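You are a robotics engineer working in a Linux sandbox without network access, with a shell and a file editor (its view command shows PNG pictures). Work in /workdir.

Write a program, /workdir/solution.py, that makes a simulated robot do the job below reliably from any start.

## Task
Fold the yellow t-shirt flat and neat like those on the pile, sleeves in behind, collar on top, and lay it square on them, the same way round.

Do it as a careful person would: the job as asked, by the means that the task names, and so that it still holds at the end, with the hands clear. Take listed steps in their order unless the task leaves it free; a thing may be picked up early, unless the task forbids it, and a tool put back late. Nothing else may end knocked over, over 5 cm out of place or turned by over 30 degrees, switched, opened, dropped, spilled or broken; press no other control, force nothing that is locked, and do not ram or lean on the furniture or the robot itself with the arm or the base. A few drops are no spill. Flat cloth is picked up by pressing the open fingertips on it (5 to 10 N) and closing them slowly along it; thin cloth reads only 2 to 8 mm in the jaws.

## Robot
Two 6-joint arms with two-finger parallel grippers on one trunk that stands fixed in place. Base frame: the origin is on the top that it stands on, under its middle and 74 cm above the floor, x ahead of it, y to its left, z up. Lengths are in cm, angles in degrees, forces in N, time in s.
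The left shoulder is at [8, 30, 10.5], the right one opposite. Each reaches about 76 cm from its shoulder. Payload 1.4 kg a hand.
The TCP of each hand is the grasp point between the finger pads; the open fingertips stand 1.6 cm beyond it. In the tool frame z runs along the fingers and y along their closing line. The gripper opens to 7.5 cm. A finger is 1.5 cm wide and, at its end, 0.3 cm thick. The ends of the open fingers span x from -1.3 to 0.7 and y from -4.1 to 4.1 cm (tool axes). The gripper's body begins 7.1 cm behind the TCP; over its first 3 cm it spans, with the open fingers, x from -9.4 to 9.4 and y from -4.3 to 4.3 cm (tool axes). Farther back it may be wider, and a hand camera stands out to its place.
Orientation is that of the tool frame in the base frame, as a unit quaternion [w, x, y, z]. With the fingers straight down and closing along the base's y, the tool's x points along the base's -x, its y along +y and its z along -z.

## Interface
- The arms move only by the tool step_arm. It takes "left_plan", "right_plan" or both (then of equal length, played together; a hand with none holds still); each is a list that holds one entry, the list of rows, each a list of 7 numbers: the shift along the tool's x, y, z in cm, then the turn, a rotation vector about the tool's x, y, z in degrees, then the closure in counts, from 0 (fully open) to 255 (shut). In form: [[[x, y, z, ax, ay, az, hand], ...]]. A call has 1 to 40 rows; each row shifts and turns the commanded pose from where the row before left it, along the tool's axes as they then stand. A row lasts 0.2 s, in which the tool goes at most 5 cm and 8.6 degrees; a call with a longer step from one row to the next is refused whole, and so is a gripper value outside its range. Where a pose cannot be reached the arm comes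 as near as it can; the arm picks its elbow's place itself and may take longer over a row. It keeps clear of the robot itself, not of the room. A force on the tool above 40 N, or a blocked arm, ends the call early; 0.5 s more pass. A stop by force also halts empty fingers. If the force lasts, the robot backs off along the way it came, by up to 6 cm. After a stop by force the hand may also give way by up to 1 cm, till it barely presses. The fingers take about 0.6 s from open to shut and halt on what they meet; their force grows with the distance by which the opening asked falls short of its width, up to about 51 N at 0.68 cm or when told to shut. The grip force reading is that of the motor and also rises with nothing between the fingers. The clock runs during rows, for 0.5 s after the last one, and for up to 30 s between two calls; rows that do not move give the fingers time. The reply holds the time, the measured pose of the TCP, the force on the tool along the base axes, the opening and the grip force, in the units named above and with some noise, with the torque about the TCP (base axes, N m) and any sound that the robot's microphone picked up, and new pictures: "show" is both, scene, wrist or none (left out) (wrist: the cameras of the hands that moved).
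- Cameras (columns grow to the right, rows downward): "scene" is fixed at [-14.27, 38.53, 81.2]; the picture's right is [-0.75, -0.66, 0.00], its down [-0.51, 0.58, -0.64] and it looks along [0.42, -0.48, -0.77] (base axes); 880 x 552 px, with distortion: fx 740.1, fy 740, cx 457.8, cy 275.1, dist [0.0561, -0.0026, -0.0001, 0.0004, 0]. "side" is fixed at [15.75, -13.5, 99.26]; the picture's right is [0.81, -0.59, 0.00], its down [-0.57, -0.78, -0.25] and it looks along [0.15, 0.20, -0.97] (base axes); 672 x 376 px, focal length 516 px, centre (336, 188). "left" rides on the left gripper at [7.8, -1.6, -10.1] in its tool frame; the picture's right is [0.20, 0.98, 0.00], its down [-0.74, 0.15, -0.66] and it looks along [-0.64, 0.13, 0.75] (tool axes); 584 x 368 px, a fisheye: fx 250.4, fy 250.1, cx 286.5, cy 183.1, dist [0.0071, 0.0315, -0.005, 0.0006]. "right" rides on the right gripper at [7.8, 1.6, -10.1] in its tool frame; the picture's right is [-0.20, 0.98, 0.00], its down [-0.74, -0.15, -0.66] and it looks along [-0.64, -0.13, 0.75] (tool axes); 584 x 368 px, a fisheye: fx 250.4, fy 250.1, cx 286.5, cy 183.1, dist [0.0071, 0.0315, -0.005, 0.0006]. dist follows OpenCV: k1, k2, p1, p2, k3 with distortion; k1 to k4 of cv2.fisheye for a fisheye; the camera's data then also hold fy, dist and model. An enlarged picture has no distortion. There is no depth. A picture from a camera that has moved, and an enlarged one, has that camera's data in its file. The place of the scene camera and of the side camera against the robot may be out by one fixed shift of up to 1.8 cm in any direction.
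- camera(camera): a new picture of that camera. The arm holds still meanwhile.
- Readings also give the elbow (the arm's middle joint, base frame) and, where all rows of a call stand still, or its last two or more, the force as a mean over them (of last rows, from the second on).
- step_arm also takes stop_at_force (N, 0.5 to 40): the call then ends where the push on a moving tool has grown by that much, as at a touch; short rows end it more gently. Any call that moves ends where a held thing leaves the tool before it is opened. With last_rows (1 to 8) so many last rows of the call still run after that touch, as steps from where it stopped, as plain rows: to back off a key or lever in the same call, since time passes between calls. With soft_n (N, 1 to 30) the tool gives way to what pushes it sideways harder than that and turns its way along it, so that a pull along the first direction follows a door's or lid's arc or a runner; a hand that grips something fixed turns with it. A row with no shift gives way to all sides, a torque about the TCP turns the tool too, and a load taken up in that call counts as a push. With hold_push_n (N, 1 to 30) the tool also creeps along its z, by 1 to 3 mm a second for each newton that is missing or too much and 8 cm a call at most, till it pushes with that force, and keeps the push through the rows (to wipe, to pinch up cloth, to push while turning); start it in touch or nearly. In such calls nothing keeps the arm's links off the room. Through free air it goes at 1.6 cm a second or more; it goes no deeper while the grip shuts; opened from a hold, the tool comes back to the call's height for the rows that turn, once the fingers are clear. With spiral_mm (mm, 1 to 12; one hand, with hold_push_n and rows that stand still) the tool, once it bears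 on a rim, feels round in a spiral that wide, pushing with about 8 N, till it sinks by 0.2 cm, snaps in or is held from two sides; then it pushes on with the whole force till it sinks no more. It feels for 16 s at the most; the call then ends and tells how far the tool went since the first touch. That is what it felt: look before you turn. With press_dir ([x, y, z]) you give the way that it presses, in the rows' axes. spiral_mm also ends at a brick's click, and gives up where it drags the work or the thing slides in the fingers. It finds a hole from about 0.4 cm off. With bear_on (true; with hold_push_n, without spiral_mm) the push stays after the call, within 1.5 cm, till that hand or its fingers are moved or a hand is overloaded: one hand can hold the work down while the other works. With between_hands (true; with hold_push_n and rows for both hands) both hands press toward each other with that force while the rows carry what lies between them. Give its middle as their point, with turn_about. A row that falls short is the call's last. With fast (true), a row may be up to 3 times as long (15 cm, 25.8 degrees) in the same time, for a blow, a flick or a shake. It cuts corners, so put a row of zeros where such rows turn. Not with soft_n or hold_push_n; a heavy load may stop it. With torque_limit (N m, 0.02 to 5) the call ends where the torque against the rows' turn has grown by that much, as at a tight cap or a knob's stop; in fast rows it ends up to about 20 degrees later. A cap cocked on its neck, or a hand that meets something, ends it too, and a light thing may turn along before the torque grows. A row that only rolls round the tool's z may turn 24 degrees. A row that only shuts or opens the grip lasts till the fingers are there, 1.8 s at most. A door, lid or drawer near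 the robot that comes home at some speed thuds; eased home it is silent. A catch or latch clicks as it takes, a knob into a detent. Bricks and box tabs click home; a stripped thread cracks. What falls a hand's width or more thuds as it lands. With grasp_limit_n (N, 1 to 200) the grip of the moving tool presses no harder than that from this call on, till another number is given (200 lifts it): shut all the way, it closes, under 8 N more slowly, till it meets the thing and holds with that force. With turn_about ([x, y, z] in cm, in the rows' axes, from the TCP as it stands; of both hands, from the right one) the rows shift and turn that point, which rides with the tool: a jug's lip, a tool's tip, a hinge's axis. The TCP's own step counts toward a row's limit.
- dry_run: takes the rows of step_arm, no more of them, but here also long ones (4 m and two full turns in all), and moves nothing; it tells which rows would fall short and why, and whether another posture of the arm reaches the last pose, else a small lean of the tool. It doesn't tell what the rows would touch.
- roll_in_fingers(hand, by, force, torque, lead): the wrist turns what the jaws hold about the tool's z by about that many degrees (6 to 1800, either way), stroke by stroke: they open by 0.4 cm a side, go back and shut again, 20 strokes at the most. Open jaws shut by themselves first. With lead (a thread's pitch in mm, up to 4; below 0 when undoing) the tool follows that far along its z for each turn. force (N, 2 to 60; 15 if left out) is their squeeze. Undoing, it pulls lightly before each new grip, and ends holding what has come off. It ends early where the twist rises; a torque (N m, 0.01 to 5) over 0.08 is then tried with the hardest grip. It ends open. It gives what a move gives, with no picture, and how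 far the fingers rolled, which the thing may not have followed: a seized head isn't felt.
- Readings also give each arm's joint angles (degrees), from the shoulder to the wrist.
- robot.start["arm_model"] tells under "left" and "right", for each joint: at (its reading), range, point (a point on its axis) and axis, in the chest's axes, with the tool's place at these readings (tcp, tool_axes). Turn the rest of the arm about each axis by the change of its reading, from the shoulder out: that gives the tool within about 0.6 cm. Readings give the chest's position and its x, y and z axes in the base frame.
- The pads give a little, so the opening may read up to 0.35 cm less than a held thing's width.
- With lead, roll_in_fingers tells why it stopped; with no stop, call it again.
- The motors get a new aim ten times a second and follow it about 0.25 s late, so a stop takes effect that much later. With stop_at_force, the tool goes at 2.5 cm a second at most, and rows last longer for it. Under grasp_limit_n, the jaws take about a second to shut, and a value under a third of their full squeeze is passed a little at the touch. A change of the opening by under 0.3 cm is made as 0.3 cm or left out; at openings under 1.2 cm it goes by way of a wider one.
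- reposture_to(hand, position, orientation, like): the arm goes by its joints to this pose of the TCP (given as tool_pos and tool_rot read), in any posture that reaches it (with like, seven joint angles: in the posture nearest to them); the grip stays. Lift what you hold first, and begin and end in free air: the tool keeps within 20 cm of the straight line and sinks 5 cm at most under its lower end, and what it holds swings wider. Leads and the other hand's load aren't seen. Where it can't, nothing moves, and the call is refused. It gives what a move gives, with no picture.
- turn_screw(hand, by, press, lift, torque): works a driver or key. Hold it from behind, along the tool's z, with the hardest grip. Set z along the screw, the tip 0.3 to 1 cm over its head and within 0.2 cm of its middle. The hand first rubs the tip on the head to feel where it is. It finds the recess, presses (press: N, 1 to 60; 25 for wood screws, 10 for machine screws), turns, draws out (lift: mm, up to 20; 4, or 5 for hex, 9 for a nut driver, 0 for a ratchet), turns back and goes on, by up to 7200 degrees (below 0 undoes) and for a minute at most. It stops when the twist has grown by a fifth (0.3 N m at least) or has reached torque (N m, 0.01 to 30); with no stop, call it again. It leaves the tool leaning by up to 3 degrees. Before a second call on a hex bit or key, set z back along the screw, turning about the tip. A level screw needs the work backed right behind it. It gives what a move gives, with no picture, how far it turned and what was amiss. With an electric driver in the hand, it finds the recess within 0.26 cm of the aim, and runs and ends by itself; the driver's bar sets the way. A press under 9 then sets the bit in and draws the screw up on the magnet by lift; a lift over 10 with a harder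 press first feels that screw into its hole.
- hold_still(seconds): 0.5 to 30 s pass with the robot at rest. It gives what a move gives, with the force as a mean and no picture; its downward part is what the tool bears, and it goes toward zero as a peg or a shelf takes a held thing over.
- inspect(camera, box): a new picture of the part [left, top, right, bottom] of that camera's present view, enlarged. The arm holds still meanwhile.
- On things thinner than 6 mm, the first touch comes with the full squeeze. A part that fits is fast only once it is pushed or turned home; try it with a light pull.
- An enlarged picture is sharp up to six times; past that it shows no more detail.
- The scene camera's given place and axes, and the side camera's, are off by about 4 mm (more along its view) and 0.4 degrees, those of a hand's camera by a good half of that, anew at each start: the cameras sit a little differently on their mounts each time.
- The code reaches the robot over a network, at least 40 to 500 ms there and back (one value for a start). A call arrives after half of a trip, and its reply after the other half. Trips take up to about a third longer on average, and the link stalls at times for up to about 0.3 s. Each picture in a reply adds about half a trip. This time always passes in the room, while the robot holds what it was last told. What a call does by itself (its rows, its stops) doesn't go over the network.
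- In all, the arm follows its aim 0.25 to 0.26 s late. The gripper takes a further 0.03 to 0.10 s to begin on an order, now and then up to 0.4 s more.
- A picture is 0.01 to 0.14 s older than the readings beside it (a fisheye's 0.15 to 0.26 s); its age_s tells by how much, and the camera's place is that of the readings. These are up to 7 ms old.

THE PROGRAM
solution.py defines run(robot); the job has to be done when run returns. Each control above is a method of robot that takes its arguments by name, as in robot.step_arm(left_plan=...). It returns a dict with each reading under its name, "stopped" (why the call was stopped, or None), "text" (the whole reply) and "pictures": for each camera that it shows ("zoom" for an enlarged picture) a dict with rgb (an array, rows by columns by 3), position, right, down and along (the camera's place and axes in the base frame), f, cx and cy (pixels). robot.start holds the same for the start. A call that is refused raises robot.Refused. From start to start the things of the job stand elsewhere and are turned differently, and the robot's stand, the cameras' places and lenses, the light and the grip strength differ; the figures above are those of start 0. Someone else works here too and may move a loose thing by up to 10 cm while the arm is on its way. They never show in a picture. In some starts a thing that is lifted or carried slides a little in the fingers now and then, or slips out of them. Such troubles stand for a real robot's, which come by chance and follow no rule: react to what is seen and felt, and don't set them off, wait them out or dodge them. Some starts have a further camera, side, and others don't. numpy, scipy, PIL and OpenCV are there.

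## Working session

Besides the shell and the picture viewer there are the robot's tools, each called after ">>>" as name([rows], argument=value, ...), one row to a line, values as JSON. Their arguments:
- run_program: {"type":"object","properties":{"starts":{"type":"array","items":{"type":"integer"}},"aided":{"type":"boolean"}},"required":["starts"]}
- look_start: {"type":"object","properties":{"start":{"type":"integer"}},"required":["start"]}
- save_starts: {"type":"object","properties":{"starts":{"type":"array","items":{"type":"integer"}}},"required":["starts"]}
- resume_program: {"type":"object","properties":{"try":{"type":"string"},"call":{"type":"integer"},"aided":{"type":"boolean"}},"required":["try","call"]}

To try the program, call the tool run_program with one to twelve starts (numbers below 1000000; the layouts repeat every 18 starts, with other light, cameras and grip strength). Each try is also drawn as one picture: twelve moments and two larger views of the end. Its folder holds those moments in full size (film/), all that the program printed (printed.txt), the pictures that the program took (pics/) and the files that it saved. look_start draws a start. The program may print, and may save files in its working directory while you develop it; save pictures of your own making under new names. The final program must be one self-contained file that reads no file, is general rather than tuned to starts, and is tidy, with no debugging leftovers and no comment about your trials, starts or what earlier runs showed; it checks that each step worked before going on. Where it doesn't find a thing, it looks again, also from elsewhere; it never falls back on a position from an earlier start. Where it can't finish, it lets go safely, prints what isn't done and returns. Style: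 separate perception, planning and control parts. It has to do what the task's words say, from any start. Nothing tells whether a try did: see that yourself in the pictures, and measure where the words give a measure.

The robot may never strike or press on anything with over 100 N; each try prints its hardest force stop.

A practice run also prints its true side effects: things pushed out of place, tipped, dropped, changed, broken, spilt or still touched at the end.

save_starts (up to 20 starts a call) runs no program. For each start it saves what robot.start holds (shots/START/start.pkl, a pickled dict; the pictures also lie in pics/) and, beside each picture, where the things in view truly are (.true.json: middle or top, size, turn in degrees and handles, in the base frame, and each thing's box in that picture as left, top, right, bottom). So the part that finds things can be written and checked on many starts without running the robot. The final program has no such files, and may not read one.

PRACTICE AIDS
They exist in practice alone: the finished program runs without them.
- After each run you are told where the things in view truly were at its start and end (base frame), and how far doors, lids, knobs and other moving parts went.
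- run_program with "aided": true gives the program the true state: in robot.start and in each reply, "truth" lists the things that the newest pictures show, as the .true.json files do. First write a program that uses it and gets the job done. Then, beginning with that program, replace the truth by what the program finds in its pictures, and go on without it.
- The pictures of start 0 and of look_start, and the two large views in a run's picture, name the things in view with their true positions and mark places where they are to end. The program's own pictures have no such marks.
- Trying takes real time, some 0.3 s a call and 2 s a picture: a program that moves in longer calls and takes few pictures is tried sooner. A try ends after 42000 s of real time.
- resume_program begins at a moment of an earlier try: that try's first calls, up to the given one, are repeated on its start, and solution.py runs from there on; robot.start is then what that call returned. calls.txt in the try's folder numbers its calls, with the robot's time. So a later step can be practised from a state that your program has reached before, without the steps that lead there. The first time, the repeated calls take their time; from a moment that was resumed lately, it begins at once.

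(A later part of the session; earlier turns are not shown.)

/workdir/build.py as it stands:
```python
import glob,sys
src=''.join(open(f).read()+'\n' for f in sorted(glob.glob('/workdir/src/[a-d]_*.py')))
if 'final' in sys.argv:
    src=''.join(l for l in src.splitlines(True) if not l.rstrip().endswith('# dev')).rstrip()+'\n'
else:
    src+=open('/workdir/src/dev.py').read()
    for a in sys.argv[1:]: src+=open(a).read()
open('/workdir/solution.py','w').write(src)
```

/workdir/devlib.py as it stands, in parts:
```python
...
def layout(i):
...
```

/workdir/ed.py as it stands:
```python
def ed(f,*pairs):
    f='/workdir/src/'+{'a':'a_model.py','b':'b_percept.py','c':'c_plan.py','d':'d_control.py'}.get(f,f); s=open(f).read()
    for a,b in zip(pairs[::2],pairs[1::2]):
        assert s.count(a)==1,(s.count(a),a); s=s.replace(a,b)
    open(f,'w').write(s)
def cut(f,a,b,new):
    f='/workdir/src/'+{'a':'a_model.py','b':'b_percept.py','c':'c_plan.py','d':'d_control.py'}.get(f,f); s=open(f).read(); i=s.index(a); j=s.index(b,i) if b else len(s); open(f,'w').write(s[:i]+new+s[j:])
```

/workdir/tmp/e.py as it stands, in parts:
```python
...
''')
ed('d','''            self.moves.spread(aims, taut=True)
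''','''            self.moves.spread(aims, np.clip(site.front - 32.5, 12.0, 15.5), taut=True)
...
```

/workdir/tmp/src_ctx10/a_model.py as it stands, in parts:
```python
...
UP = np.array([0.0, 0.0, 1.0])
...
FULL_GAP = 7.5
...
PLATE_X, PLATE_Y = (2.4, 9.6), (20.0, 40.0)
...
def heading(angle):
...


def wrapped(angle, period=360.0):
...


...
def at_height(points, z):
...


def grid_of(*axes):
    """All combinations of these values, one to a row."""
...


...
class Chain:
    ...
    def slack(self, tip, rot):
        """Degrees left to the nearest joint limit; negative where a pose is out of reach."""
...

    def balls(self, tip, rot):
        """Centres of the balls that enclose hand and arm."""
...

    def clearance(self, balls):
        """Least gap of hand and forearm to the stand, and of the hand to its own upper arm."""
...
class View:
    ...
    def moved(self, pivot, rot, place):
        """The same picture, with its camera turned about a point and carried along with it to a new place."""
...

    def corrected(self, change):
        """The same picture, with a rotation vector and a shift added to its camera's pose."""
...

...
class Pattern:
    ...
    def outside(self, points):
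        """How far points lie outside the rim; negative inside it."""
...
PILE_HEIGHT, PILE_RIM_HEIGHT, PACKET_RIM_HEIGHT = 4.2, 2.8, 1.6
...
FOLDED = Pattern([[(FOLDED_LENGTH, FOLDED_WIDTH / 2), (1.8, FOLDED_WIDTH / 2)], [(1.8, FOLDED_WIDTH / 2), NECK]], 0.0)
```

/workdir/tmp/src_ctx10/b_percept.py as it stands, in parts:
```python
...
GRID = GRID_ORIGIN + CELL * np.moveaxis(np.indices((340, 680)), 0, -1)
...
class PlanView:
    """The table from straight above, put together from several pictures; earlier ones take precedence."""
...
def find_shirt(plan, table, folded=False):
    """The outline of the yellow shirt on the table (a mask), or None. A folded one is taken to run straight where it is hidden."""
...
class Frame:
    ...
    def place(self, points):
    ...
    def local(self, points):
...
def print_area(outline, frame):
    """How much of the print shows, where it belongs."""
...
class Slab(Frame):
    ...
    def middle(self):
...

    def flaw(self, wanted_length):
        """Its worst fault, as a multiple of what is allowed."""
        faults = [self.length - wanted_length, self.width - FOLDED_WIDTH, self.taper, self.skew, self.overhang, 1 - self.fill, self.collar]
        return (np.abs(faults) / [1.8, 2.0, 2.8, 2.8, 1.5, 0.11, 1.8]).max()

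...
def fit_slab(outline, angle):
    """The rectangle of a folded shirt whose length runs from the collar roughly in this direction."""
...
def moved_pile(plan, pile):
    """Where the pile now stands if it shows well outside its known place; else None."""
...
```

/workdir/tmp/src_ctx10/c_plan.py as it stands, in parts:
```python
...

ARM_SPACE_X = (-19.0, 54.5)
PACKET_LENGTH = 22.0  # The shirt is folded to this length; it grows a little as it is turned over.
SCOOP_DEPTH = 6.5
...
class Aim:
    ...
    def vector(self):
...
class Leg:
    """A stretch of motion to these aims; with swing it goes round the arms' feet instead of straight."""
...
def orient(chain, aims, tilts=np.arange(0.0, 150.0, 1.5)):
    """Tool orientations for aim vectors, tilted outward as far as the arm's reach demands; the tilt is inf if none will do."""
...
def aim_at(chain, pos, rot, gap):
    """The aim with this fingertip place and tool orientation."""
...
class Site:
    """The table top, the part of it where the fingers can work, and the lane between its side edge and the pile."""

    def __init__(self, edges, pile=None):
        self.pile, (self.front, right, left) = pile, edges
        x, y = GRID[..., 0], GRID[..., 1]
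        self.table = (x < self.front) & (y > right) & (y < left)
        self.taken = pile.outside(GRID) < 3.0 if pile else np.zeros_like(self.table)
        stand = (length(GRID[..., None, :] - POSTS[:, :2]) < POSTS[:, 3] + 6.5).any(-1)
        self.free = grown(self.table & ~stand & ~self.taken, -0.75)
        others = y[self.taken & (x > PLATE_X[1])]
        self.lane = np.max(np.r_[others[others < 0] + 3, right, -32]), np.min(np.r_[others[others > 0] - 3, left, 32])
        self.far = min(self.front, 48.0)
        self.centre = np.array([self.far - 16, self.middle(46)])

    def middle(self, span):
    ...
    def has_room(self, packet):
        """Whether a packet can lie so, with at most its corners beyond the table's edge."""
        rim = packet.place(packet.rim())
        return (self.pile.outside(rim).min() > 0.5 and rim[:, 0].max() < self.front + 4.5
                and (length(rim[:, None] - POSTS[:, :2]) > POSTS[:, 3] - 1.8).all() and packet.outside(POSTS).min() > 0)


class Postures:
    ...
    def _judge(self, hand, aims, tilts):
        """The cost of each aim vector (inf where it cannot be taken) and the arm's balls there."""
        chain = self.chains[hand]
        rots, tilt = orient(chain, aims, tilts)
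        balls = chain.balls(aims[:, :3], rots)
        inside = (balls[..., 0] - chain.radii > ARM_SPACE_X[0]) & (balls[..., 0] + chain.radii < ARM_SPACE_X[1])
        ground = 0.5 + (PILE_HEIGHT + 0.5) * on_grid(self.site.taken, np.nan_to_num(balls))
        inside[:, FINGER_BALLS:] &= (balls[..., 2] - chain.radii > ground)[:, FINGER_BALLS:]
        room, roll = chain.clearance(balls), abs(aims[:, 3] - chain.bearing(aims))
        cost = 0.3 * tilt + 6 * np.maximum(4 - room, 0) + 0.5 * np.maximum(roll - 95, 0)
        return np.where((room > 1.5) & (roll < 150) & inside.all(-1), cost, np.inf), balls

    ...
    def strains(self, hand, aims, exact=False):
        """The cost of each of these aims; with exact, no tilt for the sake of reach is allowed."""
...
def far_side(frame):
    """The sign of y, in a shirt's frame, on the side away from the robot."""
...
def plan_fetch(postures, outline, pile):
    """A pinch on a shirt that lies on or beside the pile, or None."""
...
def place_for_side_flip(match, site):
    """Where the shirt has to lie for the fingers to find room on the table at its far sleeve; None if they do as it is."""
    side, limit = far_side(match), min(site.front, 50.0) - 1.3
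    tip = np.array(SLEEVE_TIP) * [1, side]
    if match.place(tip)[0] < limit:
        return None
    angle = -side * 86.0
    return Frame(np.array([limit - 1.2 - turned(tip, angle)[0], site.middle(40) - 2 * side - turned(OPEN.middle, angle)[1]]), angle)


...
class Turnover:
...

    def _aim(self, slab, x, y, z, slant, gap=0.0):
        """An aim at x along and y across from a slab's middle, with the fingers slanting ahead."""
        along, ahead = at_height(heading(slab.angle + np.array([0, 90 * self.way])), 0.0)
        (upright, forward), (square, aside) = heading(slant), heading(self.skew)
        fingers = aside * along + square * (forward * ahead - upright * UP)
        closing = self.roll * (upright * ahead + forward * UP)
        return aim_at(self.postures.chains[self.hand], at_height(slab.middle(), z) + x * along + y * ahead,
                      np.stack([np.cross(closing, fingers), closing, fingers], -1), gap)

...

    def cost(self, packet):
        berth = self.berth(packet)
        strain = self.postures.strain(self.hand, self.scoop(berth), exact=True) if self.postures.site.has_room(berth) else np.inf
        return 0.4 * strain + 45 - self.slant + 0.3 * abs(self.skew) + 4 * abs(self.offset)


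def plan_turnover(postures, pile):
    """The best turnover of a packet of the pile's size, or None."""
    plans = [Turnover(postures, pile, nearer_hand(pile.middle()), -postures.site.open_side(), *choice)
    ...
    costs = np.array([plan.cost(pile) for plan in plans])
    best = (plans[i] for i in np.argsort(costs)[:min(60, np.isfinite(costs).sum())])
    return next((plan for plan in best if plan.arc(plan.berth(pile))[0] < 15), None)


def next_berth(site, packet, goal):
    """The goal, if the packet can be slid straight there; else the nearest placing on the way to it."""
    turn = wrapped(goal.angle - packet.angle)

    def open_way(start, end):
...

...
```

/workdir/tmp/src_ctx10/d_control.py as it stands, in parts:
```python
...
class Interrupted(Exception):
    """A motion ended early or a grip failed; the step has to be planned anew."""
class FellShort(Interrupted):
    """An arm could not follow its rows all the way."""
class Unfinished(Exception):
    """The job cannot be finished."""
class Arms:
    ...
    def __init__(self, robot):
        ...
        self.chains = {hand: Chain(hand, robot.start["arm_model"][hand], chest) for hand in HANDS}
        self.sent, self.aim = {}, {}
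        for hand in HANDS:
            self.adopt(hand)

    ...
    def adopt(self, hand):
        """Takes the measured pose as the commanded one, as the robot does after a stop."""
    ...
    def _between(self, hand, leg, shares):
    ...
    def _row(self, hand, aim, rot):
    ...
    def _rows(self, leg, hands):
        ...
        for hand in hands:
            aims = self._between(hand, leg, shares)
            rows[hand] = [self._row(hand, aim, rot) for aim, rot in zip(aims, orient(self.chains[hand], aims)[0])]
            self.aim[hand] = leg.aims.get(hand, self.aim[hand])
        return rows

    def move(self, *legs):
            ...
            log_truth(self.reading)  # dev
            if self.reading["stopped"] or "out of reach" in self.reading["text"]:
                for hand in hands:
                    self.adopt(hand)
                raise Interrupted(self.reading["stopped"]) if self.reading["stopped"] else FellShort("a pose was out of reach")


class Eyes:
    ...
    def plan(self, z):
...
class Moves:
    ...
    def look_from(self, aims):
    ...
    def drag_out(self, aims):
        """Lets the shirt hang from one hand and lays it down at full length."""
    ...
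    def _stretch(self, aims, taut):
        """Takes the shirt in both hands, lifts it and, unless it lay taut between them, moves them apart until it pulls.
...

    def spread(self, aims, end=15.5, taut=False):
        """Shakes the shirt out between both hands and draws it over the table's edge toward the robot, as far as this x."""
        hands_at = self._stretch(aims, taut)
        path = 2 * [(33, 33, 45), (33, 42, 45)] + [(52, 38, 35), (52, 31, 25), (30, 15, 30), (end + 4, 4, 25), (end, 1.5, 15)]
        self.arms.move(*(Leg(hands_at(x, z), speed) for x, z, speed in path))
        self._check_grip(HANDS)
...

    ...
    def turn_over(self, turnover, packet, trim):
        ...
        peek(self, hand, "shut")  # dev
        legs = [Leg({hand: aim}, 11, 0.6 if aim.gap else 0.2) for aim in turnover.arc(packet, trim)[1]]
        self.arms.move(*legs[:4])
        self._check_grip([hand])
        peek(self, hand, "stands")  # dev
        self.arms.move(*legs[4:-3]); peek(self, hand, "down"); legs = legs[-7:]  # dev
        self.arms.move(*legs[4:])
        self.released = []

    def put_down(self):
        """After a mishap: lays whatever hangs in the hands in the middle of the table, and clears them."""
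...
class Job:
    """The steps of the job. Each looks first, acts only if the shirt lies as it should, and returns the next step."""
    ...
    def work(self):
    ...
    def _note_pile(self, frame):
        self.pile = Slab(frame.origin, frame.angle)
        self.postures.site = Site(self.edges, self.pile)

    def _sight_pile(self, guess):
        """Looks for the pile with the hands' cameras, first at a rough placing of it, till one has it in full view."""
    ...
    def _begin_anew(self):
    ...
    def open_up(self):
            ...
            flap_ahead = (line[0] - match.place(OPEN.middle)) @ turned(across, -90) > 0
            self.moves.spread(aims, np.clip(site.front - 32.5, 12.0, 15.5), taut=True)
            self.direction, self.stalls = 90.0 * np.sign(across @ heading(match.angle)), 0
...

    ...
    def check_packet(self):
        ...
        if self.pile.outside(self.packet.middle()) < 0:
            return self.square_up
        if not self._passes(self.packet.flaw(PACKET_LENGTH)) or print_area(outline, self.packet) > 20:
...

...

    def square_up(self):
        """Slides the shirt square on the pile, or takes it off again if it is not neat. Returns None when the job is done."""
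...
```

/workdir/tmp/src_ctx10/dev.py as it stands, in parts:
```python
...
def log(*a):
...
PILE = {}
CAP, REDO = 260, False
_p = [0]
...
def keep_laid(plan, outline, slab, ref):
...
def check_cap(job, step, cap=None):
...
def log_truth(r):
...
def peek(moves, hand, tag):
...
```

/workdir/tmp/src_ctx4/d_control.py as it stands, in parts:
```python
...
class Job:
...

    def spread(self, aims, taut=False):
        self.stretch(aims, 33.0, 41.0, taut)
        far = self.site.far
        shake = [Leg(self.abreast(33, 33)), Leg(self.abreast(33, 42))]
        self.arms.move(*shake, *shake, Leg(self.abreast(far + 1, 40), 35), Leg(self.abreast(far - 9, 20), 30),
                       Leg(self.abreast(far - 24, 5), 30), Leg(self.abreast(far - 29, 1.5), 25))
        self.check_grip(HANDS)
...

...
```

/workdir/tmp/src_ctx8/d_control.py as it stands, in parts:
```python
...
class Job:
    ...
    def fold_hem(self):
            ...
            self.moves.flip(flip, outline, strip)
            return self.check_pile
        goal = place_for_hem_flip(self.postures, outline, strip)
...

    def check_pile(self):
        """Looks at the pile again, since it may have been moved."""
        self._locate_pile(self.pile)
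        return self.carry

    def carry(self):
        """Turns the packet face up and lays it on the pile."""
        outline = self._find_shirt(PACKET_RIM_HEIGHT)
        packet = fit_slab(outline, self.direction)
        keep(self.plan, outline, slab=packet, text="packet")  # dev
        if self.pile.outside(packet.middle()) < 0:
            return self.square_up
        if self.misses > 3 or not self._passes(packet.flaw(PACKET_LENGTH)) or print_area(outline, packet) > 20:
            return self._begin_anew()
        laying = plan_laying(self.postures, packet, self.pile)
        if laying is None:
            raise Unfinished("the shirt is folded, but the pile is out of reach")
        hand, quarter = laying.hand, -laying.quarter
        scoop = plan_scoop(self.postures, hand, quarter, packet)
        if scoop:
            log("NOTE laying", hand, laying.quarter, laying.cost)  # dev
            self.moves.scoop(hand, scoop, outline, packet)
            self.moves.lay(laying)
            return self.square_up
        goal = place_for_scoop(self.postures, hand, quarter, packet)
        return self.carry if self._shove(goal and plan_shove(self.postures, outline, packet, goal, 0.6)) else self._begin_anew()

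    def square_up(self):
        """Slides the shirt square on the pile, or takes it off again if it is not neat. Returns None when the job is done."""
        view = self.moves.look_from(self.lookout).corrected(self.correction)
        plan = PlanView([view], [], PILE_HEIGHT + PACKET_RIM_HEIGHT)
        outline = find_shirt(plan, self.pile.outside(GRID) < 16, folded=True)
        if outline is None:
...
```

View /workdir/tmp/a.jpg

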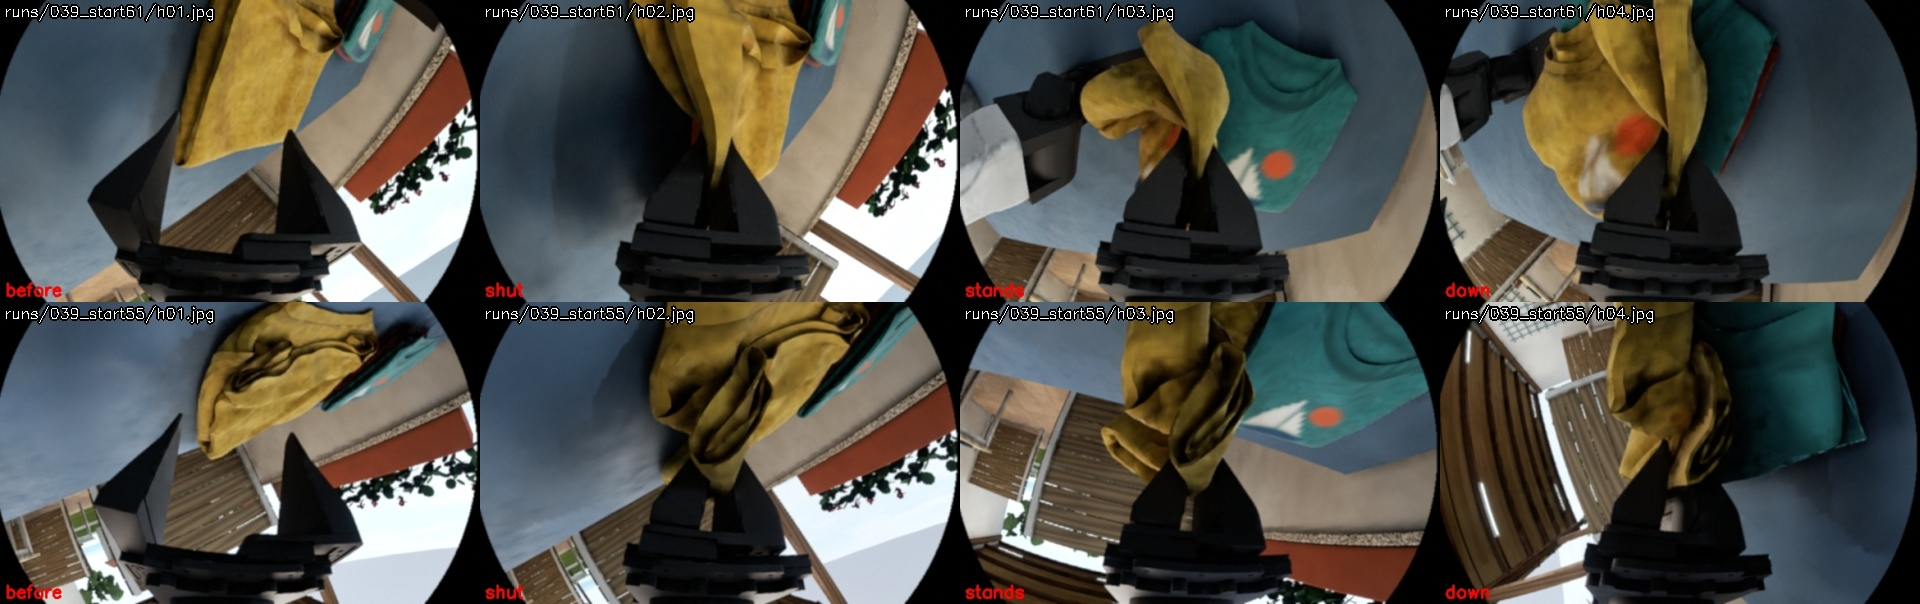

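```bash
cd /workdir && sed -i "s/re.match('== s.. pile \\\\\[',l)/re.match(r'== s.. pile \\\\[',l)/" turn.py && cat > tmp/e1.py <<'EOF'
from ed import *
ed('c',
'''ARM_SPACE_X = (-19.0, 54.5)
''','''REAR_LIMIT = -19.0
''',
'''    """The table top, the part of it where the fingers can work, and the lane between its side edge and the pile."""
''','''    """The table top, the part of it where the fingers can work, and the lane between its side edge and the pile.

    reach is how far ahead the arms may go: out over the front edge, unless the top is so deep that it may end at a wall."""
''',
'''        self.far = min(self.front, 48.0)
        self.centre = np.array([self.far - 16, self.middle(46)])
''','''        self.reach = self.front + 12 if self.front < 52.4 else self.front - 3
        self.centre = np.array([min(self.front, 48.0) - 16, self.middle(46)])
''',
'''        """Whether a packet can lie so, with at most its corners beyond the table's edge."""
        rim = packet.place(packet.rim())
        return (self.pile.outside(rim).min() > 0.5 and rim[:, 0].max() < self.front + 4.5
''','''        """Whether a packet can lie so, clear of pile and stand and with at most its corners beyond the table's edge."""
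        rim = packet.place(packet.rim())
        on_plate = (rim[:, 0] < PLATE_X[1]) & (abs(rim[:, 1]) > PLATE_Y[0]) & (abs(rim[:, 1]) < PLATE_Y[1])
        return (self.pile.outside(rim).min() > 0.5 and rim[:, 0].max() < self.front + 4.5 and not on_plate.any()
''',
'''(balls[..., 0] - chain.radii > ARM_SPACE_X[0]) & (balls[..., 0] + chain.radii < ARM_SPACE_X[1])''',
'''(balls[..., 0] - chain.radii > REAR_LIMIT) & (balls[..., 0] + chain.radii < self.site.reach)''',
'''far_side(match), min(site.front, 50.0) - 1.3''','''far_side(match), min(site.front - 1.3, site.reach - 6.5, 48.7)''')
cut('c','    def _aim(self, slab, x, y, z, slant, gap=0.0):','    def cost(self, packet):','''    def _aim(self, slab, x, y, z, slant, gap=0.0, tilt=0.0):
        """An aim at x along and y across from a slab's middle, with the fingers slanting ahead and tilted along it."""
        along, ahead = at_height(heading(slab.angle + np.array([0, 90 * self.way])), 0.0)
        (upright, forward), (square, aside) = heading(slant), heading(self.skew + tilt)
        fingers = aside * along + square * (forward * ahead - upright * UP)
        closing = self.roll * (upright * ahead + forward * UP)
        return aim_at(self.postures.chains[self.hand], at_height(slab.middle(), z) + x * along + y * ahead,
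                      np.stack([np.cross(closing, fingers), closing, fingers], -1), gap)

    def _eased(self, stops):
        """The mean cost and the aims of stops about the pile's middle, each made steeper or moved ahead as far as the arm needs."""
        changes, costs, aims = grid_of(np.arange(-20, 61, 5), np.arange(0, 5)), [], []
        for x, y, z, slant, *more in stops:
            options = [self._aim(self.pile, x, y + ahead, z, slant + steeper, *more) for steeper, ahead in changes]
            cost = self.postures.strains(self.hand, options, exact=z < 8) + abs(changes) @ [0.15, 3.0]
            costs.append(cost.min())
            aims.append(options[np.argmin(cost)])
        return np.mean(costs), aims

    def berth(self, packet):
        """Where the packet has to lie."""
        apart = (self.pile.width + packet.width) / 2 + min(1.8 + 0.1 * abs(self.offset), 2.8)
        return packet.moved(self.pile.place([self.pile.length / 2 + self.offset, -self.way * apart]), self.pile.angle)

    def scoop(self, packet):
        """The aims with a fingertip on the table beside the packet, with that finger under it, and with the hand shut."""
        def aim(depth, z, gap):
            ahead, up = gap / 2 * heading(self.slant)
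            x = (1.5 + 0.25 * (depth - SCOOP_DEPTH)) * np.tan(np.radians(self.skew))
            return self._aim(packet, x, depth + ahead - packet.width / 2, z + up, self.slant, gap)

        return [aim(-2.5, 0.0, FULL_GAP), aim(SCOOP_DEPTH, 0.0, FULL_GAP), aim(SCOOP_DEPTH, 2.0, 0.0)]

    def arc(self, packet, trim=(0.0, 0.0), up=0.0):
        """The cost and the aims with which the hand stands the packet up and draws it along the pile's side, and then lays it over.

        The packet is to land by trim (in the pile's frame) from where it would otherwise; the fingers stay higher by up."""
        x, y = self.pile.local(self.scoop(packet)[-1].pos) * [1, self.way] - [self.pile.length / 2, 0]
        slide = self.pile.length / 2 + trim[0] - self.pile.local(packet.middle())[0]
        end = np.array([x + slide, packet.width / 2 - SCOOP_DEPTH + 1.0 + self.way * trim[1]])
        over, tilt = np.clip(0.3 * slide, -2, 2), np.clip(2 * slide, -20, 20)
        footprint = replace(packet, width=7.0).moved(self.pile.place([self.pile.length / 2, self.way * -14.3]), self.pile.angle)
        if self.postures.site.has_room(footprint):
            along = [(x, -16.5, 8.4, 10), (end[0] + over, -16.0, 8.6, 10, 0, tilt / 2), (end[0] + over / 2, -13.0, 10.3, -5)]
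        else:
            along = [(x, -14.5, 9.8, 0), (x + slide / 4, -13.5, 10.8, 0, 0, tilt), (end[0] + over, -13.0, 11.0, 0, 0, tilt)]
        off = np.array([-np.tan(np.radians(self.skew)), 1.0])
        lay = [(end[0] + over / 2, -8.5, 10.8, -20), (end[0], -3.5, 9.8, -35), (*end - [0, 3], 7.8 + up, -50), (*end, 6.1 + up, -60),
               (*end + 1.5 * off, 6.7 + up, -60, 3.0), (*end + 9 * off, 6.9 + up, -60, 3.0), (*end + 9 * off, 13.0, -30, 3.0)]
        costs, aims = zip(self._eased([(x, y + 3, 6.0, 22), *along]), self._eased(lay))
        return max(costs), *aims

''')
ed('c','''if plan.arc(plan.berth(pile))[0] < 15), None)''','''if plan.arc(plan.berth(pile))[0] < 18), None)''')
ed('d',
'''        self.sent, self.aim = {}, {}
''','''        self.sent, self.aim, self.reach = {}, {}, np.inf
''',
'''            aims = self._between(hand, leg, shares)
            rows[hand] = [self._row(hand, aim, rot) for aim, rot in zip(aims, orient(self.chains[hand], aims)[0])]
''','''            chain, aims = self.chains[hand], self._between(hand, leg, shares)
            rots = orient(chain, aims)[0]
            foremost = np.nan_to_num(chain.balls(aims[:, :3], rots)[..., 0] + chain.radii).max(1)
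            if foremost.max() > self.reach + 0.5: log("NOTE held back", foremost.max() - self.reach - 0.5)  # dev
            aims[:, 0] -= np.maximum(foremost - self.reach - 0.5, 0)
            rows[hand] = [self._row(hand, aim, rot) for aim, rot in zip(aims, rots)]
''',
'''            if self.reading["stopped"] or "out of reach" in self.reading["text"]:
                for hand in hands:
                    self.adopt(hand)
                raise Interrupted(self.reading["stopped"]) if self.reading["stopped"] else FellShort("a pose was out of reach")
''','''            stop = self.reading["stopped"]
            if stop or "out of reach" in self.reading["text"]:
                for hand in hands:
                    self.adopt(hand)
                raise Interrupted(stop) if stop and "near the robot's body" not in stop else FellShort("a pose was out of reach")
''',
'''    def spread(self, aims, end=15.5, taut=False):
        """Shakes the shirt out between both hands and draws it over the table's edge toward the robot, as far as this x."""
        hands_at = self._stretch(aims, taut)
        path = 2 * [(33, 33, 45), (33, 42, 45)] + [(52, 38, 35), (52, 31, 25), (30, 15, 30), (end + 4, 4, 25), (end, 1.5, 15)]
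''','''    def spread(self, aims, taut=False):
        """Shakes the shirt out between both hands and draws it over the table's edge toward the robot."""
        hands_at, site = self._stretch(aims, taut), self.postures.site
        out = min(site.front + 7.5, site.reach - 2.5)
        path = 2 * [(33, 33, 45), (33, 42, 45)] + [(out, 38, 35), (out, 31, 25), (out - 22, 15, 30), (19, 4, 25), (15, 1.5, 15)]
''',
'''self.moves.spread(aims, np.clip(site.front - 32.5, 12.0, 15.5), taut=True)''','''self.moves.spread(aims, taut=True)''',
'''        legs = [Leg({hand: aim}, 11, 0.6 if aim.gap else 0.2) for aim in turnover.arc(packet, trim)[1]]
        self.arms.move(*legs[:4])
''','''        stand, lay = ([Leg({hand: aim}, 11, 0.6 if aim.gap else 0.2) for aim in aims] for aims in turnover.arc(packet, trim, max(up - 0.2, 0))[1:])
        self.arms.move(*stand)
''',
'''        self.arms.move(*legs[4:-3]); peek(self, hand, "down"); legs = legs[-7:]  # dev
        self.arms.move(*legs[4:])
''','''        self.arms.move(*lay[:-3]); peek(self, hand, "down"); lay = lay[-3:]  # dev
        self.arms.move(*lay)
''',
'''        self.postures.site = Site(self.edges, self.pile)
''','''        self.postures.site = Site(self.edges, self.pile)
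        self.arms.reach = self.postures.site.reach
''')
EOF
PYTHONPATH=. python tmp/e1.py && grep -h "near the robot" runs/039_start56/log.txt | head -5 | cut -c1-400; cat > tmp/t3.py <<'EOF'
exec(open('devlib.py').read())
for i in range(18):
    pile,site,P=layout(i); t0=time.time(); T=plan_turnover(P,pile)
    if not T: print(i,None); continue
    b=T.berth(pile); c,a1,a2=T.arc(b); aims=a1+a2; d=heading(pile.angle+90*T.way)
    print(i,site.front,T.roll,T.slant,T.skew,T.offset,round(T.cost(pile)),round(c),[int(np.array(a.lean)@d) for a in aims],[round(float(pile.local(a.pos)[1]*T.way)) for a in aims[:6]],[int(v) for v in orient(P.chains[T.hand],np.array([a.vector() for a in aims]))[1]],[int(a.yaw) for a in T.scoop(b)[:1]+aims[1::4]],round(time.time()-t0,1))
EOF
python tmp/t3.py; grep -h "^site" runs/03[0-9]_*/log.txt | awk '{print $2}' | sort | uniq -c
```

```text
t=183.7 rows 12 sim 1.4 real 32 stopped in row 3 (left hand): the arm was blocked (arm near the robot's body); the commanded pose is now the measured one stops so far: 1 stopped in row 3 (left hand): the arm was blocked (arm near the robot's body); the commanded pose is now the measured one
TROUBLE stopped in row 3 (left hand): the arm was blocked (arm near the robot's body); the commanded pose is now the measured one
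t=207.0 rows 12 sim 1.4 real 26 stopped in row 3 (left hand): the arm was blocked (arm near the robot's body); the commanded pose is now the measured one stops so far: 2 stopped in row 3 (left hand): the arm was blocked (arm near the robot's body); the commanded pose is now the measured one
TROUBLE stopped in row 3 (left hand): the arm was blocked (arm near the robot's body); the commanded pose is now the measured one
t=229.8 rows 12 sim 1.3 real 24 stopped in row 3 (right hand): the arm was blocked (arm near the robot's body); the commanded pose is now the measured one left hand out of reach, approached as far as the arm can: row 3 (row 3: the arm would meet the robot's body; short by 0.3 cm and 0.0 degrees) stops so far: 3 stopped in row 3 (right hand): the arm was blocked (arm near the robot's body); the com
0 50.5 1 45 0 0.0 1 5 [46, -10, -4, -4, -14, -14, -14, -19, -14, -4, 4] [-21, -17, -16, -13, -9, -4] [0, 0, 0, 0, 0, 0, 0, 3, 1, 0, 0] [-3, -2, -3, -3] 1.2
1 49.5 1 45 40 0.0 12 2 [18, 8, 8, -4, -16, -28, -40, -48, -48, -36, -24] [-21, -16, -16, -13, -8, -3] [0, 0, 0, 0, 0, 0, 0, 0, 0, 0, 0] [-10, 3, 20, 24] 1.2
2 44.75 1 45 0 7.5 35 6 [1, 10, 9, -4, -10, -10, -14, -14, -10, 0, 10] [-21, -16, -16, -13, -9, -4] [0, 0, 0, 0, 0, 0, 3, 3, 0, 0, 0] [-11, -11, -11, -11] 1.7
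3 44.5 1 45 20 0.0 6 2 [21, 9, 9, -4, -19, -33, -42, -42, -38, -23, -9] [-21, -17, -16, -13, -9, -4] [0, 0, 0, 0, 0, 0, 0, 3, 1, 0, 0] [16, 23, 31, 29] 0.9
4 49.75 1 45 0 4.5 18 5 [21, 10, -9, -4, -14, -14, -19, -19, -14, -4, 4] [-21, -16, -14, -13, -8, -4] [0, 0, 0, 0, 0, 0, 3, 1, 0, 0, 0] [-29, -29, -28, -29] 1.2
5 45.0 1 45 -10 7.5 38 6 [1, 0, 9, 9, -4, -4, -9, -9, -9, 0, 9] [-21, -15, -14, -13, -8, -4] [0, 0, 3, 0, 0, 0, 0, 0, 1, 0, 0] [-3, -7, -8, -8] 1.2
6 51.0 1 45 10 0.0 3 3 [21, 9, 9, -4, -19, -29, -34, -34, -29, -19, -4] [-21, -16, -16, -13, -8, -3] [0, 0, 0, 0, 0, 0, 3, 3, 1, 1, 0] [16, 20, 23, 22] 1.2
7 44.75 1 45 0 19.5 78 8 [26, 0, -9, 4, 0, -10, -19, -19, -19, -10, 0] [-22, -14, -14, -9, -8, -4] [0, 0, 12, 0, 0, 0, 3, 0, 3, 0, 0] [-24, -24, -25, -25] 0.7
8 50.25 1 45 20 0.0 6 2 [21, 9, 9, -4, -19, -33, -47, -47, -42, -28, -14] [-21, -16, -16, -13, -8, -3] [0, 0, 0, 0, 0, 0, 0, 4, 3, 1, 0] [12, 19, 27, 26] 1.2
9 54.75 -1 45 10 -16.5 69 6 [51, 0, -4, 0, -4, -9, -14, -19, -14, -4, 4] [-22, -15, -14, -10, -8, -4] [0, 0, 16, 0, 0, 0, 0, 3, 0, 0, 0] [0, 5, 5, 5] 0.9
10 44.75 1 45 10 0.0 3 3 [21, 9, 9, -4, -19, -29, -34, -34, -29, -19, -4] [-21, -16, -16, -13, -8, -3] [0, 0, 0, 0, 0, 0, 3, 3, 1, 1, 0] [-1, 2, 5, 4] 1.1
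11 44.75 1 45 40 0.0 14 8 [18, 8, 8, -4, 0, -44, -48, -48, -48, -32, -16] [-21, -16, -16, -13, -8, 1] [0, 0, 0, 0, 0, 0, 0, 0, 0, 0, 0] [-16, -2, 22, 16] 1.2
12 45.5 1 45 0 1.5 11 6 [67, 0, 0, 0, -10, -10, -14, -14, -10, -4, 10] [-21, -15, -14, -13, -9, -4] [0, 0, 0, 0, 0, 0, 1, 1, 0, 1, 0] [9, 9, 8, 9] 1.2
13 49.75 1 35 40 0.0 22 4 [18, 8, 8, -4, -16, -28, -40, -48, -59, -48, -24] [-21, -16, -16, -13, -9, -3] [0, 0, 0, 0, 0, 0, 0, 0, 0, 0, 0] [6, 16, 33, 43] 1.5
14 49.5 1 45 10 0.0 3 4 [21, 24, 29, -4, -19, -24, -29, -29, -24, -14, -4] [-21, -16, -16, -13, -9, -4] [0, 0, 0, 0, 0, 0, 1, 1, 0, 0, 0] [8, 10, 15, 14] 1.2
15 44.75 1 45 10 0.0 3 3 [21, 9, 9, -4, -19, -29, -29, -29, -29, -19, -4] [-21, -16, -16, -13, -9, -4] [0, 0, 0, 0, 0, 0, 0, 0, 3, 3, 0] [4, 8, 11, 10] 1.0
16 49.5 1 40 20 0.0 11 2 [21, 9, 9, -4, -19, -33, -47, -47, -42, -28, -14] [-21, -17, -16, -13, -8, -4] [0, 0, 0, 0, 0, 0, 3, 4, 3, 0, 0] [-12, -6, 1, 0] 1.2
17 44.75 1 45 10 0.0 3 4 [21, 9, 9, -4, -19, -29, -29, -29, -24, -14, 0] [-21, -17, -16, -13, -9, -4] [0, 0, 0, 0, 0, 0, 1, 1, 0, 0, 0] [17, 21, 24, 23] 1.0
      1 44.5
      5 44.75
      2 45.0
      3 49.5
      3 49.75
      1 50.25
      1 50.5
      1 54.5
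      1 54.75
```

```bash
cd /workdir && cat > tmp/t4.py <<'EOF'
exec(open('devlib.py').read())
pile,site,P=layout(11); T=plan_turnover(P,pile); ch=P.chains['left']
for y,z,s in [(-8.5,10.8,-20),(-3.5,9.8,-35),(1,7.8,-50),(4,6.1,-60)]:
  for sk in (40,30,20,10):
    a=T._aim(pile,1.2,y,z,s,0,sk-T.skew); v=np.array([a.vector()]); r,t=orient(ch,v); b=ch.balls(v[:,:3],r)
    print(y,sk,a.vector(),t,ch.clearance(b),P.strains('left',[a]),ch.slack(v[:,:3],r))
EOF
python tmp/t4.py; grep -h "NOTE turnover" runs/03[3-8]_*/log.txt | sort | uniq -c
```

```text
-8.5 40 [ 27.8  25.7  10.8   8.3  41.  -15.9   0. ] [0.] [1.4] [inf] [32.7]
-8.5 30 [ 27.8  25.7  10.8   6.4  30.9 -17.6   0. ] [0.] [3.2] [5.] [35.4]
-8.5 20 [ 27.8  25.7  10.8   4.6  20.7 -18.8   0. ] [0.] [4.4] [0.] [30.5]
-8.5 10 [ 27.8  25.7  10.8   2.8  10.5 -19.6   0. ] [0.] [5.4] [0.] [22.3]
-3.5 40 [ 27.8  30.7   9.8  14.1  42.7 -28.1   0. ] [0.] [-0.4] [inf] [34.1]
-3.5 30 [ 27.8  30.7   9.8  10.7  32.3 -31.    0. ] [0.] [1.9] [12.7] [31.7]
-3.5 20 [ 27.8  30.7   9.8   7.4  21.8 -33.1   0. ] [0.] [3.] [5.8] [23.4]
-3.5 10 [ 27.8  30.7   9.8   4.2  11.2 -34.4   0. ] [0.] [4.5] [0.] [15.4]
1 40 [ 27.7  35.2   7.8  20.3  45.4 -40.    0. ] [0.] [1.2] [inf] [28.]
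1 30 [ 27.7  35.2   7.8  15.2  34.6 -44.3   0. ] [0.] [3.6] [2.4] [19.4]
1 20 [ 27.7  35.2   7.8  10.4  23.5 -47.3   0. ] [0.] [4.8] [0.] [11.6]
1 10 [ 27.7  35.2   7.8   5.7  12.2 -49.2   0. ] [0.] [6.3] [0.] [4.5]
4 40 [ 27.6  38.2   6.1  24.7  47.8 -47.6   0. ] [0.] [4.] [0.] [16.3]
4 30 [ 27.6  38.2   6.1  18.6  36.6 -52.9   0. ] [0.] [5.8] [0.] [8.3]
4 20 [ 27.6  38.2   6.1  12.6  25.  -56.7   0. ] [10.5] [7.6] [3.6] [4.2]
4 10 [ 27.6  38.2   6.1   6.8  13.1 -59.1   0. ] [24.] [9.6] [7.2] [4.]
```

```bash
cd /workdir && cat > tmp/e2.py <<'EOF'
from ed import *
ed('c',
'''(rim[:, 0] < PLATE_X[1]) & (abs(rim[:, 1]) > PLATE_Y[0]) & (abs(rim[:, 1]) < PLATE_Y[1])''',
'''(rim[:, 0] < PLATE_X[1] - 0.8) & (abs(rim[:, 1]) > PLATE_Y[0]) & (abs(rim[:, 1]) < PLATE_Y[1])''',
'''    best = (plans[i] for i in np.argsort(costs)[:min(60, np.isfinite(costs).sum())])
    return next((plan for plan in best if plan.arc(plan.berth(pile))[0] < 18), None)
''','''    best = np.argsort(costs)[:40]
    costs = costs[best] + [3 * plans[i].arc(plans[i].berth(pile))[0] for i in best]
    return plans[best[np.argmin(costs)]] if costs.min() < np.inf else None
''')
ed('b','''    def flaw(self, wanted_length):''','''    def edge_errors(self, rim):
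        """How far a rim's least and greatest x and y, in this slab's frame, lie from its own edges."""
        local = self.local(rim)
        return np.r_[local.min(0), local.max(0)] - [0, -self.width / 2, self.length, self.width / 2]

    def flaw(self, wanted_length):''')
cut('d','    def square_up(self):',None,'''    def check_pile(self):
        """Checks that the shirt lies neat and square on the pile, and takes it off again if not. Returns None when the job is done."""
        view = self.moves.look_from(self.lookout).corrected(self.correction)
        plan = PlanView([view], [], PILE_HEIGHT + PACKET_RIM_HEIGHT)
        outline = find_shirt(plan, self.pile.outside(GRID) < 16, folded=True)
        if outline is None:
            return self._begin_anew()
        self._note_pile(moved_pile(PlanView([view], [], PILE_RIM_HEIGHT), self.pile) or self.pile)
        laid = fit_slab(outline, self.pile.angle)
        keep_laid(plan, outline, laid, self.pile); log("NOTE edges", self.pile.edge_errors(outline.rim), "flaw", round(laid_flaw(outline, laid, self.pile), 2)); peek(self.moves, *self.lookout, "laid")  # dev
        if laid_flaw(outline, laid, self.pile) <= 1:
            return None
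        aims = self.steps_left > 14 and plan_fetch(self.postures, outline, self.pile)
        if not aims:
            raise Unfinished("the shirt lies on the pile, but not neat and square")
        if self.repeats == 0:
            self.trim -= 0.5 * np.clip(self.pile.local(laid.middle()) - FOLDED.middle, -3, 3)
        check_cap(self, self.open_up, 0)  # dev
        self.moves.drag_out(aims)
        return self.open_up


def run(robot):
    cv2.setNumThreads(1)
    log_truth(robot.start)  # dev
    job = Job(robot)
    try:
        job.work()
    except Unfinished as reason:
        print(f"Not done: {reason}.")
        job.moves.put_down()
''')
s=open('src/d_control.py').read().replace('self.square_up','self.check_pile'); open('src/d_control.py','w').write(s)
ed('c','''def next_berth(site, packet, goal):''','''def laid_flaw(outline, laid, pile):
    """The worst fault of the shirt on the pile, as a multiple of what is allowed."""
    faults = [*pile.edge_errors(outline.rim), laid.length - pile.length, laid.width - pile.width,
              laid.overhang, 1 - laid.fill, laid.collar, wrapped(laid.angle - pile.angle)]
    return (np.abs(faults) / (6 * [2.5] + [1.5, 0.15, 2.8, 10.0])).max() if print_area(outline, laid) > 8 else np.inf


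def next_berth(site, packet, goal):''')
ed('dev.py','CAP, REDO = 260, False','CAP, REDO = 330, True')
EOF
PYTHONPATH=. python tmp/e2.py && python tmp/t3.py | cut -c1-150; cat exp/first.py; cat exp/resume.py; python build.py exp/first.py && for s in 2 7 9; do python fake.py $s first,strip,pack,piled 2>&1 | tail -3 | cut -c1-200; done
```

```text
0 50.5 1 45 0 0.0 1 5 [46, -10, -4, -4, -14, -14, -14, -19, -14, -4, 4] [-21, -17, -16, -13, -9, -4] [0, 0, 0, 0, 0, 0, 0, 3, 1, 0, 0] [-3, -2, -3, -3
1 49.5 1 40 30 0.0 14 0 [19, 9, 9, -4, -18, -31, -44, -53, -53, -40, -22] [-21, -16, -16, -13, -8, -3] [0, 0, 0, 0, 0, 0, 0, 0, 0, 3, 0] [-4, 4, 16, 1
2 44.75 1 45 0 7.5 35 6 [1, 10, 9, -4, -10, -10, -14, -14, -10, 0, 10] [-21, -16, -16, -13, -9, -4] [0, 0, 0, 0, 0, 0, 3, 3, 0, 0, 0] [-11, -11, -11, 
3 44.5 1 45 20 0.0 6 2 [21, 9, 9, -4, -19, -33, -42, -42, -38, -23, -9] [-21, -17, -16, -13, -9, -4] [0, 0, 0, 0, 0, 0, 0, 3, 1, 0, 0] [16, 23, 31, 29
4 49.75 1 45 0 3.0 12 5 [32, -4, -9, -4, -14, -14, -19, -19, -14, -4, 4] [-21, -16, -15, -13, -8, -4] [0, 0, 0, 0, 0, 0, 3, 1, 0, 0, 0] [-29, -29, -28
5 45.0 1 45 -10 7.5 38 6 [1, 0, 9, 9, -4, -4, -9, -9, -9, 0, 9] [-21, -15, -14, -13, -8, -4] [0, 0, 3, 0, 0, 0, 0, 0, 1, 0, 0] [-3, -7, -8, -8] 5.6
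6 51.0 1 45 10 0.0 3 3 [21, 9, 9, -4, -19, -29, -34, -34, -29, -19, -4] [-21, -16, -16, -13, -8, -3] [0, 0, 0, 0, 0, 0, 3, 3, 1, 1, 0] [16, 20, 23, 22
7 44.75 1 45 0 19.5 78 8 [26, 0, -9, 4, 0, -10, -19, -19, -19, -10, 0] [-22, -14, -14, -9, -8, -4] [0, 0, 12, 0, 0, 0, 3, 0, 3, 0, 0] [-24, -24, -25, 
8 50.25 1 45 20 0.0 6 2 [21, 9, 9, -4, -19, -33, -47, -47, -42, -28, -14] [-21, -16, -16, -13, -8, -3] [0, 0, 0, 0, 0, 0, 0, 4, 3, 1, 0] [12, 19, 27, 
9 54.75 -1 45 10 -16.5 69 6 [51, 0, -4, 0, -4, -9, -14, -19, -14, -4, 4] [-22, -15, -14, -10, -8, -4] [0, 0, 16, 0, 0, 0, 0, 3, 0, 0, 0] [0, 5, 5, 5] 
10 44.75 1 45 10 0.0 3 3 [21, 9, 9, -4, -19, -29, -34, -34, -29, -19, -4] [-21, -16, -16, -13, -8, -3] [0, 0, 0, 0, 0, 0, 3, 3, 1, 1, 0] [-1, 2, 5, 4]
11 44.75 1 35 20 0.0 16 2 [21, 9, 9, -4, -19, -33, -47, -57, -52, -38, -19] [-21, -16, -16, -13, -9, -4] [0, 0, 0, 0, 0, 0, 0, 12, 7, 4, 0] [-5, 0, 7,
12 45.5 1 45 0 1.5 11 6 [67, 4, 0, -4, -10, -10, -14, -14, -10, -4, 10] [-21, -16, -16, -13, -9, -4] [0, 0, 0, 0, 0, 0, 1, 1, 0, 1, 0] [9, 8, 8, 9] 5.
13 49.75 1 30 30 0.0 24 1 [19, 9, 9, -4, -18, -31, -44, -53, -53, -49, -27] [-21, -16, -16, -13, -8, -3] [0, 0, 0, 0, 0, 0, 0, 0, 0, 0, 0] [11, 17, 29
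14 49.5 1 45 10 0.0 3 4 [21, 24, 29, -4, -19, -24, -29, -29, -24, -14, -4] [-21, -16, -16, -13, -9, -4] [0, 0, 0, 0, 0, 0, 1, 1, 0, 0, 0] [8, 10, 15, 
15 44.75 1 45 10 0.0 3 3 [21, 9, 9, -4, -19, -29, -29, -29, -29, -19, -4] [-21, -16, -16, -13, -9, -4] [0, 0, 0, 0, 0, 0, 0, 0, 3, 3, 0] [4, 8, 11, 10
16 49.5 1 40 20 0.0 11 2 [21, 9, 9, -4, -19, -33, -47, -47, -42, -28, -14] [-21, -17, -16, -13, -8, -4] [0, 0, 0, 0, 0, 0, 3, 4, 3, 0, 0] [-12, -6, 1,
17 44.75 1 45 20 0.0 6 2 [21, 9, 9, -4, -19, -33, -38, -38, -33, -23, -9] [-21, -17, -16, -13, -9, -4] [0, 0, 0, 0, 0, 0, 1, 3, 1, 3, 0] [13, 20, 28, 

def first_step(job):
    job.survey(); job.direction = 90.0 if start_number() % 2 else -90.0
    return job.fold_far_side

import pickle
_run = run
def first_step(job):
    for h in HANDS:
        a = Aim(np.array([31.0, SIDE[h] * 42.0, 14.0]), SIDE[h] * -10.0, gap=4.5); R = orient(job.arms.chains[h], a.vector()[None])[0][0]
        if length(job.arms.tip(h) - a.pos) < 2: job.arms.aim[h], job.arms.sent[h] = a, (a.pos - R @ TIP_IN_TOOL, R)
    if FIRST in ("carry", "square_up"): job.survey()
    else:
        job.edges = find_table(job.eyes.plan(0.0)); job._note_pile(true_pile())
    c = np.array(TRUTH["own_corners"])[:2, :2].mean(0)
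    job.direction = DIRECTION if DIRECTION is not None else angle_of(c - np.array(TRUTH["neck"][:2]))
    return getattr(job, FIRST)
def run(robot):
    if "arm_model" not in robot.start: robot.start["arm_model"] = pickle.load(open("/workdir/shots/0/start.pkl", "rb"))["arm_model"]
    pics = {}
    for c in ("side", "scene"):
        r = robot.camera(camera=c); log_truth(r); pics[c] = r["pictures"][c]
    robot.start["pictures"] = pics
    _run(robot)
CAP = 0
t 41.8 right WALL 56.3
shove left [35. 16. -1.] [24. 26. -0.] 97
shove left [26. 23. -0.] [26. 33. -0.] 7
shove right [ 31. -14.  -0.] [22. 15. -1.] -97
shove left [19. 13. -0.] [21. 22.  0.] -48
shove left [23. 19. -0.] [23. 23. -0.] 1
shove right [ 37. -13.  -1.] [ 38. -13.  -1.] 2
shove right [ 32. -11.  -1.] [ 27. -34.  -0.] 81
shove right [ 29. -32.  -0.] [ 22. -32.   0.] -1
```

```bash
cd /workdir && python build.py && python fake.py 0 heap,up,first,strip,pack,piled 2>&1 | tail -3 | cut -c1-200
```

```text
t 67.2 right WALL 60.2
shove left [36. 16. -1.] [21. 23.  0.] 97
shove left [22. 21. -0.] [24. 31. -0.] 17
```

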